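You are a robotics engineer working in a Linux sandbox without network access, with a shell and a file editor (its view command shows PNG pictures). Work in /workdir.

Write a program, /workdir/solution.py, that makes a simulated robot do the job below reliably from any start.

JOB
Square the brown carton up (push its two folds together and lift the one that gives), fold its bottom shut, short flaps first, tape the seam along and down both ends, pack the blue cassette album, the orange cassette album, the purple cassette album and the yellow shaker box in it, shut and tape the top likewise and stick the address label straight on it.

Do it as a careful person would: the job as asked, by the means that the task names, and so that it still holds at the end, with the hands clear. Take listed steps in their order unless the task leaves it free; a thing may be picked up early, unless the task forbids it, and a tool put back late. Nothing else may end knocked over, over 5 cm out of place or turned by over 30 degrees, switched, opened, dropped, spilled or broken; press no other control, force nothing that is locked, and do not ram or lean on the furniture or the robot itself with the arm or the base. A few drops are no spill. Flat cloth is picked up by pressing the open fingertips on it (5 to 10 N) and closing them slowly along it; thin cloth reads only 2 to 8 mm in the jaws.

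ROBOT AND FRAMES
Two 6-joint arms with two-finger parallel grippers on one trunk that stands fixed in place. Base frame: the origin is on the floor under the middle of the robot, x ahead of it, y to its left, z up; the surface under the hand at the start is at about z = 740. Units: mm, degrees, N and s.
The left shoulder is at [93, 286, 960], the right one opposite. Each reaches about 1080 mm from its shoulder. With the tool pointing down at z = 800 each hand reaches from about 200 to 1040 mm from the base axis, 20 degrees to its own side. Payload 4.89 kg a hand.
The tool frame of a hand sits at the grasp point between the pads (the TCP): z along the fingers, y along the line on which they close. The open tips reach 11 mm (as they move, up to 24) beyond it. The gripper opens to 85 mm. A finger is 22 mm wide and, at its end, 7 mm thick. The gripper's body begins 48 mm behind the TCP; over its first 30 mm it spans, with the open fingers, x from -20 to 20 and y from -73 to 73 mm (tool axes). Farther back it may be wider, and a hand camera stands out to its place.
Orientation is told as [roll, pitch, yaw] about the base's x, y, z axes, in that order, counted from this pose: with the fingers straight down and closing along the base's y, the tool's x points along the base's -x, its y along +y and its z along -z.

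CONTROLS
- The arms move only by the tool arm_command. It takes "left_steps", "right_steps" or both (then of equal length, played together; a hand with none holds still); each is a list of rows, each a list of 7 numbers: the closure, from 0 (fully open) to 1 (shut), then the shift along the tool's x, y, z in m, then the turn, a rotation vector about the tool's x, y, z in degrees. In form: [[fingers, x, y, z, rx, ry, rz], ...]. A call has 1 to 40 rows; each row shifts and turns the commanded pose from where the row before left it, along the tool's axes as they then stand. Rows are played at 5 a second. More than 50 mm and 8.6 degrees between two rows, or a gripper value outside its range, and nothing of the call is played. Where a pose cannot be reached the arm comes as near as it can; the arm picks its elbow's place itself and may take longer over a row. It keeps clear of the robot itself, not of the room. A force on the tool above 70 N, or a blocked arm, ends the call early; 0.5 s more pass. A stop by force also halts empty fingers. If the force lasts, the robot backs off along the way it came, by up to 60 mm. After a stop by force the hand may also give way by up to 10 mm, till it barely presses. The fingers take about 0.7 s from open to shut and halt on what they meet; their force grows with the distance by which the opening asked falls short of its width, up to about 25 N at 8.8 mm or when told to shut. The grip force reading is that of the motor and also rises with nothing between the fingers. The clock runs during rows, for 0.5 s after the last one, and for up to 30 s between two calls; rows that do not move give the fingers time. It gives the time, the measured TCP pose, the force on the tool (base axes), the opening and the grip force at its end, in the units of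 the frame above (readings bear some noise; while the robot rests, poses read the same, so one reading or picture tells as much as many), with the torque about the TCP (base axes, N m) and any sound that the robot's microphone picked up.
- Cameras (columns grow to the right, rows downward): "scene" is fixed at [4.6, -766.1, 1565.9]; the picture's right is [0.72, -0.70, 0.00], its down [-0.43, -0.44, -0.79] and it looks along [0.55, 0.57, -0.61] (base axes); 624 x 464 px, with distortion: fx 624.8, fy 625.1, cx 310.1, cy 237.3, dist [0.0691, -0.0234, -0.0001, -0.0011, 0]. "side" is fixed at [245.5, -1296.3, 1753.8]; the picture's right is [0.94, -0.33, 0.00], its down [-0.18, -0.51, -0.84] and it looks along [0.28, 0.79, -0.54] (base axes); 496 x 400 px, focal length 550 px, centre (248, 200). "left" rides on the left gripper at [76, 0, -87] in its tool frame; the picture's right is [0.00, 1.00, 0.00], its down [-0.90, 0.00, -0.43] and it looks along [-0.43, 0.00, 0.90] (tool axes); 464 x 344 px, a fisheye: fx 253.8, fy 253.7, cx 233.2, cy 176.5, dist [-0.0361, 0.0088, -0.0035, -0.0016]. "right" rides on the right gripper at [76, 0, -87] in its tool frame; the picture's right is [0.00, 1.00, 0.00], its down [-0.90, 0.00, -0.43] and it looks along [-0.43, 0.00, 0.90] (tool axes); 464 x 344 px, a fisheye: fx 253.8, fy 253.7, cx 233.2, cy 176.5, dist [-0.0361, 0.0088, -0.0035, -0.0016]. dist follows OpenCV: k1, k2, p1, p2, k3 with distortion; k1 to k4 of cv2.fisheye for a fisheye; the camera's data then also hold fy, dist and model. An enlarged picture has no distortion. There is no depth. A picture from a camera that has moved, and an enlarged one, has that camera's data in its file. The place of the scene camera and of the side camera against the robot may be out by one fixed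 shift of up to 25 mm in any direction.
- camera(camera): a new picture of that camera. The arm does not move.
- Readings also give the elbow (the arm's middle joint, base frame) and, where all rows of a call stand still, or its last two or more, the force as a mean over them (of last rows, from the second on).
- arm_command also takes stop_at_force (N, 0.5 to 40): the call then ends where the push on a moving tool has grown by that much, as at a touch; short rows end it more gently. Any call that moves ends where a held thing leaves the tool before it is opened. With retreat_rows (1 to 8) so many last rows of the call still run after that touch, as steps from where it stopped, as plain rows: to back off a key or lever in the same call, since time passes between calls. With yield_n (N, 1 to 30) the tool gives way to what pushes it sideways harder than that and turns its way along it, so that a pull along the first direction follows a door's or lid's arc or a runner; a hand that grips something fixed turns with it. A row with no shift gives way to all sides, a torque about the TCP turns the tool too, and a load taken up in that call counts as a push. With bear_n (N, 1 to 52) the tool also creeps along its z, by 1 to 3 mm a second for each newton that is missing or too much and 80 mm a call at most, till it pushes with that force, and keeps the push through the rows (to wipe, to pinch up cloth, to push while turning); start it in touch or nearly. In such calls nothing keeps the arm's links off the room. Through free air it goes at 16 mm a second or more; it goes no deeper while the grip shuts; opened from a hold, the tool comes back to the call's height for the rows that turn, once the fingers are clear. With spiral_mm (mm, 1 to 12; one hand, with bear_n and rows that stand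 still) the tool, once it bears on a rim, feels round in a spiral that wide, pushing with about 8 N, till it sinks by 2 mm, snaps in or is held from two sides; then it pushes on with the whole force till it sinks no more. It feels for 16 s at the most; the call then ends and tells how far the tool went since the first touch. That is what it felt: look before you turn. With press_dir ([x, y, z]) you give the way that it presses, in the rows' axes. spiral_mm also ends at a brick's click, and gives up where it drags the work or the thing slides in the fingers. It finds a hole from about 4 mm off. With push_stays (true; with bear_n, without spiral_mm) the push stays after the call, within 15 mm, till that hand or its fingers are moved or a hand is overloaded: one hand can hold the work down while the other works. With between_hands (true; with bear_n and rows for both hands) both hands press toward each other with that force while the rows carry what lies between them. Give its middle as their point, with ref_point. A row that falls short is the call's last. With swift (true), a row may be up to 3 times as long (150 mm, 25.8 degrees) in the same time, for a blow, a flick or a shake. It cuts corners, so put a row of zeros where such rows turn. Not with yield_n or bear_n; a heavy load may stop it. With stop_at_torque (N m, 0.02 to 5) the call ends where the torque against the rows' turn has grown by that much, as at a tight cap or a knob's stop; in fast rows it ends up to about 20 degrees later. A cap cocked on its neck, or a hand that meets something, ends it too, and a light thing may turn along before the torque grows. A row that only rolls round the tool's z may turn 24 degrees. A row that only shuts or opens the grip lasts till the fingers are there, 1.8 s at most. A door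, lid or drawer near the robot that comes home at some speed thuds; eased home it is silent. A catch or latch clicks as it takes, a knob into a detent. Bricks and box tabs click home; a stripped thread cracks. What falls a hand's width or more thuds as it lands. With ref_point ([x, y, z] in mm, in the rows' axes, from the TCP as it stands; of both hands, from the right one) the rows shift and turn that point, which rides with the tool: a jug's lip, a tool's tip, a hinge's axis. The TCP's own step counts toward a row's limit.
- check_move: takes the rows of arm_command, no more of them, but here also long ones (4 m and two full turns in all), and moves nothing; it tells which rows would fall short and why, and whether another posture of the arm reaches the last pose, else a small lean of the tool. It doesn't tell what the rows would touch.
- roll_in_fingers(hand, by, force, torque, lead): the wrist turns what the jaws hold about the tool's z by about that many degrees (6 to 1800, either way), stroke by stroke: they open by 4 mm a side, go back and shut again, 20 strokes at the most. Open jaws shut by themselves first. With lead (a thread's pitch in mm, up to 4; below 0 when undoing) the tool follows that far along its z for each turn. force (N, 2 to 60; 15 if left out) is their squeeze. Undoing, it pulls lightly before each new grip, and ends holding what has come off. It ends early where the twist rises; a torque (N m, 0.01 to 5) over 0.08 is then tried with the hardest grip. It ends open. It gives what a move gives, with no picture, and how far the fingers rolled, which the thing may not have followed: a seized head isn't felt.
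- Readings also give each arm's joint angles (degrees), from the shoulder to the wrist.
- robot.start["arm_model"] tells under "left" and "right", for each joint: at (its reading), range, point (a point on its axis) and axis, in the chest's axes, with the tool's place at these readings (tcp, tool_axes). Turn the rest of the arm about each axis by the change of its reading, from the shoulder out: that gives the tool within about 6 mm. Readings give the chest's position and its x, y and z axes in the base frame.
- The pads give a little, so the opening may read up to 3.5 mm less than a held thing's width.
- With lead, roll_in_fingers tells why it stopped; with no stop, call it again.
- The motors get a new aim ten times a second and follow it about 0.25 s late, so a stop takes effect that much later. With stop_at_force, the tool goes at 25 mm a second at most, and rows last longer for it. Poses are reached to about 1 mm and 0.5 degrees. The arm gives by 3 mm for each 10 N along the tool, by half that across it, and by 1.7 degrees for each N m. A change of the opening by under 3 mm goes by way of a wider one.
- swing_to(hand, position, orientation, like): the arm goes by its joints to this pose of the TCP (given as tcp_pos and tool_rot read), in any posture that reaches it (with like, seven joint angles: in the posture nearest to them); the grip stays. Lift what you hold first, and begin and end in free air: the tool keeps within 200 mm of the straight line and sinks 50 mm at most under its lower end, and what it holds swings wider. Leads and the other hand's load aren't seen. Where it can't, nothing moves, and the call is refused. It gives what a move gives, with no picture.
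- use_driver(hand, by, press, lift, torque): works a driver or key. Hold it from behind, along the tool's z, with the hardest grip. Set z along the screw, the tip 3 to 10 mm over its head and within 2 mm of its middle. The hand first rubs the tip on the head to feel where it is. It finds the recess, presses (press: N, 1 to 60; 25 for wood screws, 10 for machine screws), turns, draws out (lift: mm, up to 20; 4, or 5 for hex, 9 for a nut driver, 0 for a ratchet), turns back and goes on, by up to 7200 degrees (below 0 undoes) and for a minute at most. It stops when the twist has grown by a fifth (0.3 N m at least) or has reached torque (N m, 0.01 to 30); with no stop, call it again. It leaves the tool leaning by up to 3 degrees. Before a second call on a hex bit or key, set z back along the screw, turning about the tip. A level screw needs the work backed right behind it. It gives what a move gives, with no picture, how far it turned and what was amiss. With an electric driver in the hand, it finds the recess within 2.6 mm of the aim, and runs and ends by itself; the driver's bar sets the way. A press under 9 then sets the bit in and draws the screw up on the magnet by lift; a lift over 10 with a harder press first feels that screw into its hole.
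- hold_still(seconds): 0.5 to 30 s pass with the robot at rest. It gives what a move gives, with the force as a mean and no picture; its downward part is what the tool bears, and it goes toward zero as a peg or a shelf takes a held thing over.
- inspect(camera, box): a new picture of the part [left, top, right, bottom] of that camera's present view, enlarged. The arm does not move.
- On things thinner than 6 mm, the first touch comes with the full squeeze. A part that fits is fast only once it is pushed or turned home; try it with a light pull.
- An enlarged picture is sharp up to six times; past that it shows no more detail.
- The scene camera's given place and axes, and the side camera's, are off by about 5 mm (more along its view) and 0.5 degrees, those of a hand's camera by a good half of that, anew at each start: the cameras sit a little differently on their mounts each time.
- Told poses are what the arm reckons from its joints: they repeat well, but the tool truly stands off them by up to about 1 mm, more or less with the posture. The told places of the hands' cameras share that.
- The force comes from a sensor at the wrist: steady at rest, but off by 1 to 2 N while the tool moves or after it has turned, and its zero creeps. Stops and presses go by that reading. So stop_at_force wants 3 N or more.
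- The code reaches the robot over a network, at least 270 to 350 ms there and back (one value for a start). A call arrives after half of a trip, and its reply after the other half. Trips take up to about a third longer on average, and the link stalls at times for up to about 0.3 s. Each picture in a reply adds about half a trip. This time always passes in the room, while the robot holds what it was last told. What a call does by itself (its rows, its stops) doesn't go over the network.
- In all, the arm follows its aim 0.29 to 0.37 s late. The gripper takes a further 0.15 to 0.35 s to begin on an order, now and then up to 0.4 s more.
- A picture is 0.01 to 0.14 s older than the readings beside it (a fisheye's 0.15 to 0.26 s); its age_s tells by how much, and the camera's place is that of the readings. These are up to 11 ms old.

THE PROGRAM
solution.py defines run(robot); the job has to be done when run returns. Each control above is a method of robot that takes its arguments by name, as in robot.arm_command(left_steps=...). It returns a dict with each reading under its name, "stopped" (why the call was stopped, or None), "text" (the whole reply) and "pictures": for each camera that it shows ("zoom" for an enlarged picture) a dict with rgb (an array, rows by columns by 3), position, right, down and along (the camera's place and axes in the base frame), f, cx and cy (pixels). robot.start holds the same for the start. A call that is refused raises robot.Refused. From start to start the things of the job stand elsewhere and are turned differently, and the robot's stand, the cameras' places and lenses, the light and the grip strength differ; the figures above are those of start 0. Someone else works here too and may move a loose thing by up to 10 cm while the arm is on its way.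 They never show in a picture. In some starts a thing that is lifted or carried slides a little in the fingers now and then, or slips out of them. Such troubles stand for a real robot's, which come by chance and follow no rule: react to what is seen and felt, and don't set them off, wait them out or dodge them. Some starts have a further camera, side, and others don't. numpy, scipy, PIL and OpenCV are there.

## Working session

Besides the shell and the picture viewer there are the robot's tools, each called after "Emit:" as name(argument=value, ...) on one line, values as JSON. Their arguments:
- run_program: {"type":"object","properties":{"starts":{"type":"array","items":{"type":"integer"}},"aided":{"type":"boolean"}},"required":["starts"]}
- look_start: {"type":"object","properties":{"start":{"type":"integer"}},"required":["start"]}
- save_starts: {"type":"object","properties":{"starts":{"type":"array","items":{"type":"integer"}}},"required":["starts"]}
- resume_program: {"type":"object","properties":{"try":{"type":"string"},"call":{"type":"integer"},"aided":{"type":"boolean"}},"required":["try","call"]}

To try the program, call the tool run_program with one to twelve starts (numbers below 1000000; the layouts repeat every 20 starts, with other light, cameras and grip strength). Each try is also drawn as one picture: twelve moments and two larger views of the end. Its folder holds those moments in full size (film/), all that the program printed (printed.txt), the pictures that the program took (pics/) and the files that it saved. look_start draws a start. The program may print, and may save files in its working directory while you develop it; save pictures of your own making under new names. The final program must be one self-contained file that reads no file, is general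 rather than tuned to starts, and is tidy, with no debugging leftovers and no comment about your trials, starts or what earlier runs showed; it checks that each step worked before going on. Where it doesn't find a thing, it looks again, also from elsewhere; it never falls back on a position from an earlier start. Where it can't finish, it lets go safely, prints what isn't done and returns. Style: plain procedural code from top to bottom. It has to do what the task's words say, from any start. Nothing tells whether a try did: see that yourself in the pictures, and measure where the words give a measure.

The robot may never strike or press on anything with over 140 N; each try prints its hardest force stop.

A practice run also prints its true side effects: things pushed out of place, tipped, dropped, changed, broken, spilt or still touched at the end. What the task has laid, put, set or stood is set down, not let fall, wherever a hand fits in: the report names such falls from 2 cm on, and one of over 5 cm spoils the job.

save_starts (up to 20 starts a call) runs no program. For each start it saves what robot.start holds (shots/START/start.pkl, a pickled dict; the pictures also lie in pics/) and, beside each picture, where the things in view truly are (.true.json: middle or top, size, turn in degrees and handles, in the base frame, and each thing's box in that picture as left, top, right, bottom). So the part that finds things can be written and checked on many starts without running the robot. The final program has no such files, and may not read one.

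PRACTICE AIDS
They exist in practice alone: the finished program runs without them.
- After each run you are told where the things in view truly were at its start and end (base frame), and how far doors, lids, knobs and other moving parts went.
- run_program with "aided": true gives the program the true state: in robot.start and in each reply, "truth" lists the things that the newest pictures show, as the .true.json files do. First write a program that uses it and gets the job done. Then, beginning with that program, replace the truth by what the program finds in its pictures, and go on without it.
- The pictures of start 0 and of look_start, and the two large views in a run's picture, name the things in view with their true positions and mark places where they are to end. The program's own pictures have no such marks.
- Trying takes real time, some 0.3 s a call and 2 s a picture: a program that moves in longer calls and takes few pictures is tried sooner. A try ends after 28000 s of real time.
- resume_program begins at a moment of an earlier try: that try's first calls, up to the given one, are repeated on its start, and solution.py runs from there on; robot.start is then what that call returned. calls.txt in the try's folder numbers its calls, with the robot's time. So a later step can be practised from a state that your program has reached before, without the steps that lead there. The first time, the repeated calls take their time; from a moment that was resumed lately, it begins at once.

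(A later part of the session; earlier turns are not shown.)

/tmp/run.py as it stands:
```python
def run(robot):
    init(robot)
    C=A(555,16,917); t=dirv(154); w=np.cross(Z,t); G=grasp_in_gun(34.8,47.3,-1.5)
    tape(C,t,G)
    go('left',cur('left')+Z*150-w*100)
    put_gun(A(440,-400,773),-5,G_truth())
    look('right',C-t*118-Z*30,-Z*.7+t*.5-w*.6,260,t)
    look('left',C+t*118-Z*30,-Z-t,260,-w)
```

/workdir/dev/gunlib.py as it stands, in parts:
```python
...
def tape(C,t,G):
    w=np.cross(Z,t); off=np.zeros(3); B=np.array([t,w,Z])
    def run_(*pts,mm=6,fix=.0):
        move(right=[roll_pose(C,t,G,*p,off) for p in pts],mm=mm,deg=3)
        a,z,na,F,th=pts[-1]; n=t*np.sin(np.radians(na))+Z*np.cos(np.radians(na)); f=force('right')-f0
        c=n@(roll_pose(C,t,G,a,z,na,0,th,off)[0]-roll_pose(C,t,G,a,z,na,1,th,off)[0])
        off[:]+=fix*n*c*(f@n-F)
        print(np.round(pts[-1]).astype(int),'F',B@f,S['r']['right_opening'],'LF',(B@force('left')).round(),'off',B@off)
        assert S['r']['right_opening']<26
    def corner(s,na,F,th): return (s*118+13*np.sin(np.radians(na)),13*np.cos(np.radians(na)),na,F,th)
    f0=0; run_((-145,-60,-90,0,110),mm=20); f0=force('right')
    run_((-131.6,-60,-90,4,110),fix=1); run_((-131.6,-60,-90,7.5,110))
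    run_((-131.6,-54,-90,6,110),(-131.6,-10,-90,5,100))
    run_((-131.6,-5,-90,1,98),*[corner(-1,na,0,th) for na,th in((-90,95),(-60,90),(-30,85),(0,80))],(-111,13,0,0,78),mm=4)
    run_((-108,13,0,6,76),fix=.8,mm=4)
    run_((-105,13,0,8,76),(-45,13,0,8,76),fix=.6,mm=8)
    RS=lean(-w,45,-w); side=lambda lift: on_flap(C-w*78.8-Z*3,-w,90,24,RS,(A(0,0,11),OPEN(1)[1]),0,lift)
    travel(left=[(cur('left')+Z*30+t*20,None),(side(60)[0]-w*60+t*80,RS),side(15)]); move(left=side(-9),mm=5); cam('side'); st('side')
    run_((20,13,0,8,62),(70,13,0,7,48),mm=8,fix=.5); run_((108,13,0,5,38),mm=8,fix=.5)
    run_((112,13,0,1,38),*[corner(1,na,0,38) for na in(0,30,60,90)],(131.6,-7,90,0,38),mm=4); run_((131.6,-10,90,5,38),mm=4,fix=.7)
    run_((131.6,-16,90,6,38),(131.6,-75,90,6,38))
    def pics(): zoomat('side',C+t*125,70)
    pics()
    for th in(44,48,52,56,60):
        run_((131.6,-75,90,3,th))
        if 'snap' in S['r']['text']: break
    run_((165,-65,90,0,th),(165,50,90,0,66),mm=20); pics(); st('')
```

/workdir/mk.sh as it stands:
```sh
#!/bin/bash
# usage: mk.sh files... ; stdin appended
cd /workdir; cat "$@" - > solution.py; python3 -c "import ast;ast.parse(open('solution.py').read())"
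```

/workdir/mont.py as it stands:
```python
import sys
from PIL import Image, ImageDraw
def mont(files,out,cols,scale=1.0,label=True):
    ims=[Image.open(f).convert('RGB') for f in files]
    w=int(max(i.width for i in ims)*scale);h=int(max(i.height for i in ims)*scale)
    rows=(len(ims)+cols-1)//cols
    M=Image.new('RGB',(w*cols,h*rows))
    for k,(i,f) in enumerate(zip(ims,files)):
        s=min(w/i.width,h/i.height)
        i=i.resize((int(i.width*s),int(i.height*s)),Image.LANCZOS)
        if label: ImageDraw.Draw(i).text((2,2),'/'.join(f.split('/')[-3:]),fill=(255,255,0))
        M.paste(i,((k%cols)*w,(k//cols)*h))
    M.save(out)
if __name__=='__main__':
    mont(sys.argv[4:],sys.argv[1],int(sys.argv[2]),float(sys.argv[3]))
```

Emit:
resume_program(try="025_start9", call=84, aided=true)

```text
start 9: the program ran to its end; ended at 317 s after 39 calls; force stops 0; side effects: none; picture: runs/029_start9/film.png
truly, at the start (base frame, mm): brown carton middle [561.0, 154.0, 742.0], turned -88.0 degrees; blue cassette album middle [673.0, 403.0, 780.0], turned -78.0 degrees; brown carton inside top [519.0, 152.0, 821.0], turned -88.0 degrees; orange cassette album middle [745.0, 420.0, 780.0], turned -76.0 degrees; purple cassette album middle [817.0, 438.0, 780.0], turned -74.0 degrees; yellow shaker box middle [600.0, 375.0, 778.0], turned -72.0 degrees; address label middle [469.0, -247.0, 819.0], turned -95.0 degrees; brown carton back wall middle [568.0, -1.0, 751.0], turned to 178.0 degrees (shut 90.0, open 0.0); brown carton right wall middle [569.0, -39.0, 744.0], turned to 2.0 degrees (shut 90.0, open 0.0); brown carton back bottom flap middle [480.0, -5.0, 751.0], turned to 0.0 degrees (shut 90.0, open 0.0); brown carton right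 bottom flap middle [486.0, -42.0, 744.0], turned to -0.0 degrees (shut 90.0, open 0.0); brown carton back top flap middle [655.0, 3.0, 751.0], turned to 0.0 degrees (shut 90.0, open 0.0); brown carton right top flap middle [653.0, -35.0, 744.0], turned to -0.0 degrees (shut 90.0, open 0.0); order tray middle [712.0, 412.0, 746.0], turned -76.0 degrees; label feeder middle [495.0, -249.0, 781.0], turned -95.0 degrees; red patch plug middle [788.0, 579.0, 751.0], turned -90.0 degrees
truly, at the end (base frame, mm): brown carton middle [534.0, -54.0, 866.0], turned -23.0 degrees; blue cassette album middle [673.0, 403.0, 780.0], turned -78.0 degrees; brown carton inside top [565.0, 19.0, 909.0], turned -23.0 degrees; orange cassette album middle [745.0, 420.0, 780.0], turned -76.0 degrees; purple cassette album middle [817.0, 438.0, 780.0], turned -74.0 degrees; yellow shaker box middle [600.0, 375.0, 778.0], turned -72.0 degrees; address label middle [469.0, -247.0, 819.0], turned -95.0 degrees; brown carton right bottom flap middle [637.0, -12.0, 911.0], turned to 89.9 degrees (shut 90.0, open 0.0); brown carton left bottom flap middle [495.0, 49.0, 911.0], turned to 89.9 degrees (shut 90.0, open 0.0); brown carton right wall middle [673.0, -28.0, 866.0], turned to 89.7 degrees (shut 90.0, open 0.0); brown carton left wall middle [459.0, 65.0, 866.0], turned to 89.7 degrees (shut 90.0, open 0.0); brown carton front bottom flap middle [550.0, -18.0, 914.0], turned to 90.2 degrees (shut 90.0, open 0.0); brown carton back bottom flap middle [582.0, 55.0, 914.0], turned to 90.2 degrees (shut 90.0, open 0.0); brown carton right top flap middle [673.0, -28.0, 783.0], turned to 0.0 degrees (shut 90.0, open 0.0); brown carton left top flap middle [459.0, 65.0, 783.0], turned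 to 0.0 degrees (shut 90.0, open 0.0); brown carton back wall middle [598.0, 91.0, 866.0], turned to 90.3 degrees (shut 90.0, open 0.0)
truly, parts that move: brown carton back wall turns from 90 (shut) to 0 (open) degrees: 178 at the start, 90.3 to 178 on the way, 90.3 at the end; brown carton right wall turns from 90 (shut) to 0 (open) degrees: 2 at the start, 2 to 89.7 on the way, 89.7 at the end; brown carton back bottom flap turns from 90 (shut) to 0 (open) degrees: 0 at the start, 0 to 90.3 on the way, 90.2 at the end; brown carton right bottom flap turns from 90 (shut) to 0 (open) degrees: -0 at the start, -0 to 90 on the way, 89.9 at the end; brown carton back top flap turns from 90 (shut) to 0 (open) degrees: 0 at the start, 0 to 2.8 on the way, 1.5 at the end; brown carton right top flap turns from 90 (shut) to 0 (open) degrees: -0 at the start, -0 to -0 on the way, 0 at the end; brown carton left bottom flap turns from 90 (shut) to 0 (open) degrees: 89.7 at the start, 89.7 to 90 on the way, 89.9 at the end; brown carton left wall turns from 90 (shut) to 0 (open) degrees: 89.6 at the start, 89.6 to 89.7 on the way, 89.7 at the end
[-145  -60  -90    0  110] F [ 2.4 -0.7 -2.7] 22.0 LF [-0.  2. 13.] off [0. 0. 0.]
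[-132  -60  -90    4  110] F [-3.8 -0.4  0.4] 22.0 LF [-0.  1. 13.] off [ 0.4  0.  -0. ]
[-132  -60  -90    8  110] F [-6.3 -1.   0. ] 22.3 LF [ 1.  2. 13.] off [ 0.4  0.  -0. ]
  !! heard: rip, rip
[-132  -10  -90    5  100] F [-3.6 -0.1 -0.8] 22.3 LF [ 1.  2. 13.] off [ 0.4  0.  -0. ]
[-111   13    0    0   78] F [-1.1  0.2  3.3] 22.0 LF [ 1.  2. 12.] off [ 0.4  0.  -0. ]
[-108   13    0    6   76] F [-0.8  0.1  9.1] 22.0 LF [ 1.  2. 12.] off [0.4 0.  1. ]
[-45  13   0   8  76] F [-0.6  0.1  9.2] 22.0 LF [ 1.  2. 12.] off [0.4 0.  1.3]
  !! stopped in row 4 (left hand): the held thing left the tool; the commanded pose is now the measured one
side  l[583  72 931] F[-7 -1 22] r[ 584    4 1121] F[-2  2  0] bb=90 bt=2 bw=90 fb=90 lb=90 lw=90 rb=90 rw=90 c[555  18 866] y-26.0
  !! heard: snap, rip, rip, rip
[70 13  0  7 48] F [-0.1  1.3  5.9] 22.0 LF [ 4.  4. 21.] off [0.4 0.  0.7]
  !! heard: rip
[108  13   0   5  38] F [1.2 0.6 5.5] 22.0 LF [ 5.  3. 21.] off [0.4 0.  1.1]
  !! heard: rip
[132  -7  90   0  38] F [3.6 0.6 0.7] 22.0 LF [ 4.  3. 21.] off [0.4 0.  1.1]
[132 -10  90   5  38] F [6.8 0.3 0.8] 22.9 LF [ 4.  3. 21.] off [ 2.6 -0.   1.1]
  !! heard: rip
[132 -75  90   6  38] F [7.3 0.6 1.5] 23.2 LF [ 3.  4. 20.] off [ 2.6 -0.   1.1]
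[132 -75  90   3  44] F [5.2 0.4 1.2] 23.2 LF [ 2.  3. 20.] off [ 2.6 -0.   1.1]
[132 -75  90   3  48] F [11.7  0.7  4.5] 23.2 LF [-0.  4. 19.] off [ 2.6 -0.   1.1]
[132 -75  90   3  52] F [14.4  0.3  8. ] 23.2 LF [-3.  4. 18.] off [ 2.6 -0.   1.1]
[132 -75  90   3  56] F [14.1  1.1 10.6] 23.2 LF [-5.  3. 16.] off [ 2.6 -0.   1.1]
[132 -75  90   3  60] F [18.7  0.1 15.1] 23.6 LF [-5.  4. 15.] off [ 2.6 -0.   1.1]
  !! heard: snap
[165  50  90   0  66] F [ 0.7  0.4 -0.3] 22.9 LF [-3.  4. 17.] off [ 2.6 -0.   1.1]
  l[585  72 930] F[ 2 -5 17] r[ 365  110 1154] F[-3  2 -3] bb=90 bt=3 bw=90 fb=90 lb=90 lw=90 rb=90 rw=90 c[566  16 866] y-24.0
G 37.4 44.9 -2.2
down  [ 489 -405  775] F [-1.1  0.1  0.7] T [-0.27, -0.22, 0.33] o 22.0 LF [-2.5 -2.4 -1.6]
```

```bash
cd /workdir; P=runs/029_start9; python3 mont.py /tmp/m.png 4 1.0 $(ls $P/pics/*_zoom.png); python3 -c "
import cv2,numpy as np
m=cv2.imread('/tmp/m.png'); cv2.imwrite('/tmp/m.png',(255*(m/255.)**.7).astype('uint8'))"
```

```text
(no output)
```

View /tmp/m.png

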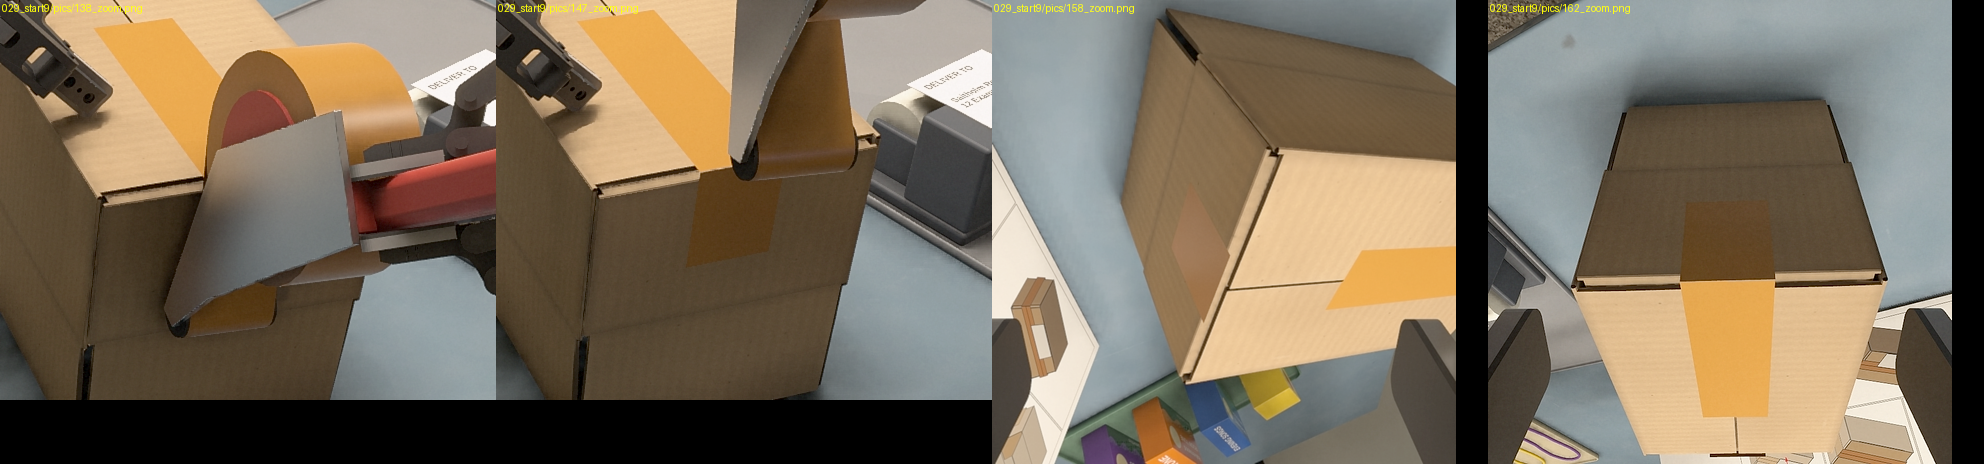

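```bash
cd /workdir
python3 - <<'E'
s=open('dev/gunlib.py').read()
a=s.index("    run_((-131.6,-54"); b=s.index("    run_((-105,13")
s=s[:a]+'''    run_((-131.6,-54,-90,6,110),(-131.6,-10,-90,5,90))
    for q in [(-131.6,-4,-90,4,84),(-129.9,2.5,-60,3.5,76),(-125.1,7.3,-35,3.5,70),(-121,10.3,-35,3.5,66),(-116,12.7,-12,3.5,64),(-110,13,0,4,64)]: run_(q,mm=3)
    run_((-106,13,0,6,64),fix=.8,mm=4)
'''+s[b:]
s=s.replace("run_((-105,13,0,8,76),(-45,13,0,8,76)","run_((-103,13,0,8,66),(-55,13,0,8,80)")
s=s.replace("run_((112,13,0,1,38),*[corner(1,na,0,38) for na in(0,30,60,90)],(131.6,-7,90,0,38),mm=4)","run_((113,13,0,4,38),(121,10.3,35,3,38),mm=4); run_((125.1,7.3,40,3,38),(129.9,2.5,60,2.5,38),mm=4); run_((131.6,-4,90,2,38),mm=4)")
s=s.replace("(131.6,-75,90,6,38)","(131.6,-63,90,5,38)").replace("run_((131.6,-75,90,3,th))","run_((131.6,-63,90,1,th))").replace("for th in(44,48,52,56,60)","for th in(44,48,52,56,60,64)").replace("(131.6,-16,90,6,38)","(131.6,-16,90,5,38)")
open('dev/gunlib.py','w').write(s)
E
sed -n '/^def run(robot/,$p' solution.py > /tmp/run.py; ./mk.sh dev/lib0.py dev/gunlib.py dev/flaplib.py < /tmp/run.py
```

```text
(no output)
```

Emit:
resume_program(try="025_start9", call=84, aided=true)

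```text
start 9: the program ran to its end; ended at 323 s after 44 calls; force stops 0; side effects: none; picture: runs/030_start9/film.png
truly, at the start (base frame, mm): brown carton middle [561.0, 154.0, 742.0], turned -88.0 degrees; blue cassette album middle [673.0, 403.0, 780.0], turned -78.0 degrees; brown carton inside top [519.0, 152.0, 821.0], turned -88.0 degrees; orange cassette album middle [745.0, 420.0, 780.0], turned -76.0 degrees; purple cassette album middle [817.0, 438.0, 780.0], turned -74.0 degrees; yellow shaker box middle [600.0, 375.0, 778.0], turned -72.0 degrees; address label middle [469.0, -247.0, 819.0], turned -95.0 degrees; brown carton back wall middle [568.0, -1.0, 751.0], turned to 178.0 degrees (shut 90.0, open 0.0); brown carton right wall middle [569.0, -39.0, 744.0], turned to 2.0 degrees (shut 90.0, open 0.0); brown carton back bottom flap middle [480.0, -5.0, 751.0], turned to 0.0 degrees (shut 90.0, open 0.0); brown carton right bottom flap middle [486.0, -42.0, 744.0], turned to -0.0 degrees (shut 90.0, open 0.0); brown carton back top flap middle [655.0, 3.0, 751.0], turned to 0.0 degrees (shut 90.0, open 0.0); brown carton right top flap middle [653.0, -35.0, 744.0], turned to -0.0 degrees (shut 90.0, open 0.0); order tray middle [712.0, 412.0, 746.0], turned -76.0 degrees; label feeder middle [495.0, -249.0, 781.0], turned -95.0 degrees; red patch plug middle [788.0, 579.0, 751.0], turned -90.0 degrees
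truly, at the end (base frame, mm): brown carton middle [521.0, -52.0, 866.0], turned -26.0 degrees; blue cassette album middle [673.0, 403.0, 780.0], turned -78.0 degrees; brown carton inside top [556.0, 19.0, 909.0], turned -26.0 degrees; orange cassette album middle [745.0, 420.0, 780.0], turned -76.0 degrees; purple cassette album middle [817.0, 438.0, 780.0], turned -74.0 degrees; yellow shaker box middle [600.0, 375.0, 778.0], turned -72.0 degrees; address label middle [469.0, -247.0, 819.0], turned -95.0 degrees; brown carton left bottom flap middle [486.0, 53.0, 911.0], turned to 89.9 degrees (shut 90.0, open 0.0); brown carton right bottom flap middle [626.0, -15.0, 911.0], turned to 89.9 degrees (shut 90.0, open 0.0); brown carton left wall middle [451.0, 71.0, 866.0], turned to 89.6 degrees (shut 90.0, open 0.0); brown carton right wall middle [661.0, -32.0, 866.0], turned to 89.6 degrees (shut 90.0, open 0.0); brown carton front bottom flap middle [538.0, -16.0, 914.0], turned to 90.2 degrees (shut 90.0, open 0.0); brown carton back bottom flap middle [574.0, 55.0, 914.0], turned to 90.2 degrees (shut 90.0, open 0.0); brown carton right top flap middle [661.0, -32.0, 783.0], turned to 0.0 degrees (shut 90.0, open 0.0); brown carton left top flap middle [451.0, 71.0, 783.0], turned to 0.0 degrees (shut 90.0, open 0.0); brown carton back wall middle [591.0, 90.0, 866.0], turned to 90.4 degrees (shut 90.0, open 0.0)
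truly, parts that move: brown carton back wall turns from 90 (shut) to 0 (open) degrees: 178 at the start, 90.4 to 178 on the way, 90.4 at the end; brown carton right wall turns from 90 (shut) to 0 (open) degrees: 2 at the start, 2 to 89.6 on the way, 89.6 at the end; brown carton back bottom flap turns from 90 (shut) to 0 (open) degrees: 0 at the start, 0 to 90.3 on the way, 90.2 at the end; brown carton right bottom flap turns from 90 (shut) to 0 (open) degrees: -0 at the start, -0 to 90 on the way, 89.9 at the end; brown carton back top flap turns from 90 (shut) to 0 (open) degrees: 0 at the start, 0 to 1.9 on the way, 1.4 at the end; brown carton right top flap turns from 90 (shut) to 0 (open) degrees: -0 at the start, -0 to -0 on the way, 0 at the end; brown carton left bottom flap turns from 90 (shut) to 0 (open) degrees: 89.7 at the start, 89.7 to 90 on the way, 89.9 at the end; brown carton left wall turns from 90 (shut) to 0 (open) degrees: 89.6 at the start, 89.6 to 89.6 on the way, 89.6 at the end
F [ 2.4 -0.7 -2.7] 22.0 LF [-0.  2. 13.] off [0. 0. 0.]
[-132  -60  -90    4  110] F [-3.8 -0.4  0.4] 22.0 LF [-0.  1. 13.] off [ 0.4  0.  -0. ]
[-132  -60  -90    8  110] F [-6.3 -1.   0. ] 22.3 LF [ 1.  2. 13.] off [ 0.4  0.  -0. ]
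  !! heard: rip, rip
[-132  -10  -90    5   90] F [-4.3  0.1 -0.6] 22.3 LF [ 2.  2. 13.] off [ 0.4  0.  -0. ]
[-132   -4  -90    4   84] F [-2.6  0.4  0.2] 22.3 LF [ 2.  1. 13.] off [ 0.4  0.  -0. ]
[-130    2  -60    4   76] F [-1.4  0.9  1.2] 22.3 LF [ 2.  1. 13.] off [ 0.4  0.  -0. ]
[-125    7  -35    4   70] F [-1.6  0.2  0.8] 22.3 LF [ 2.  1. 13.] off [ 0.4  0.  -0. ]
[-121   10  -35    4   66] F [-2.2 -0.2  2.4] 22.3 LF [ 2.  2. 12.] off [ 0.4  0.  -0. ]
[-116   13  -12    4   64] F [-0.8  0.4  2.6] 22.3 LF [ 2.  2. 12.] off [ 0.4  0.  -0. ]
[-110   13    0    4   64] F [-0.4  1.3  3.8] 22.3 LF [ 1.  2. 12.] off [ 0.4  0.  -0. ]
[-106   13    0    6   64] F [-0.2  0.4  5.9] 22.3 LF [ 1.  2. 11.] off [ 0.4  0.  -0. ]
  !! heard: rip
[-55  13   0   8  80] F [-0.7 -0.4  8.8] 22.3 LF [ 1.  2. 11.] off [0.4 0.  0.1]
  !! stopped in row 4 (left hand): the held thing left the tool; the commanded pose is now the measured one
side  l[583  73 931] F[-3 -3 20] r[ 605   -8 1122] F[-2  2 -2] bb=90 bt=2 bw=90 fb=90 lb=90 lw=90 rb=90 rw=90 c[555  18 866] y-26.0
  !! heard: rip, rip, rip, rip
[70 13  0  7 48] F [0.  0.9 5.9] 22.0 LF [ 1.  4. 19.] off [ 0.4  0.  -0.4]
  !! heard: rip
[108  13   0   5  38] F [0.5 1.5 5.7] 22.0 LF [ 2.  4. 19.] off [0.4 0.  0.1]
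[121  10  35   3  38] F [1.9 0.9 1.1] 22.0 LF [ 1.  4. 19.] off [0.4 0.  0.1]
[130   2  60   2  38] F [0.9 0.8 0. ] 22.0 LF [ 1.  4. 19.] off [0.4 0.  0.1]
[132  -4  90   2  38] F [3.7 0.8 1.5] 22.0 LF [ 2.  4. 18.] off [0.4 0.  0.1]
  !! heard: rip
[132 -10  90   5  38] F [5.8 0.7 0.6] 22.3 LF [ 1.  4. 19.] off [1.4 0.  0.1]
  !! heard: rip
[132 -63  90   5  38] F [5.3 0.8 0.8] 22.3 LF [ 2.  3. 18.] off [1.4 0.  0.1]
[132 -63  90   1  44] F [ 0.9  0.6 -0.1] 22.3 LF [ 2.  3. 19.] off [1.4 0.  0.1]
[132 -63  90   1  48] F [2.3 0.9 0.2] 22.3 LF [ 1.  3. 19.] off [1.4 0.  0.1]
  !! heard: snap
[132 -63  90   1  52] F [ 7.9 -0.2  3.2] 22.3 LF [ 1.  3. 18.] off [1.4 0.  0.1]
[165  50  90   0  66] F [0.7 0.4 0.2] 22.3 LF [ 2.  3. 19.] off [1.4 0.  0.1]
  l[583  73 931] F[-3 -2 19] r[ 366  109 1156] F[-3  2 -2] bb=90 bt=2 bw=90 fb=90 lb=90 lw=90 rb=90 rw=90 c[556  18 866] y-26.0
G 38.2 44.9 -2.1
down  [ 486 -405  776] F [-1.3  0.   0.8] T [-0.17, -0.14, 0.35] o 22.0 LF [-2.6 -2.4 -1.8]
```

```bash
cd /workdir && ls runs/030_start9 runs/030_start9/pics && tail -5 runs/030_start9/calls.txt
```

```text
runs/030_start9:
calls.txt
film
film.png
pics
printed.txt
solution.py

runs/030_start9/pics:
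135_side.json
135_side.png
144_side.json
144_side.png
145_zoom.json
145_zoom.png
151_side.json
151_side.png
152_zoom.json
152_zoom.png
154_right.json
154_right.png
163_right.json
163_right.png
164_zoom.json
164_zoom.png
166_left.json
166_left.png
167_zoom.json
167_zoom.png
124 317.9 s camera
125 318.5 s inspect
126 322.1 s arm_command
127 322.4 s camera
128 322.9 s inspect
```

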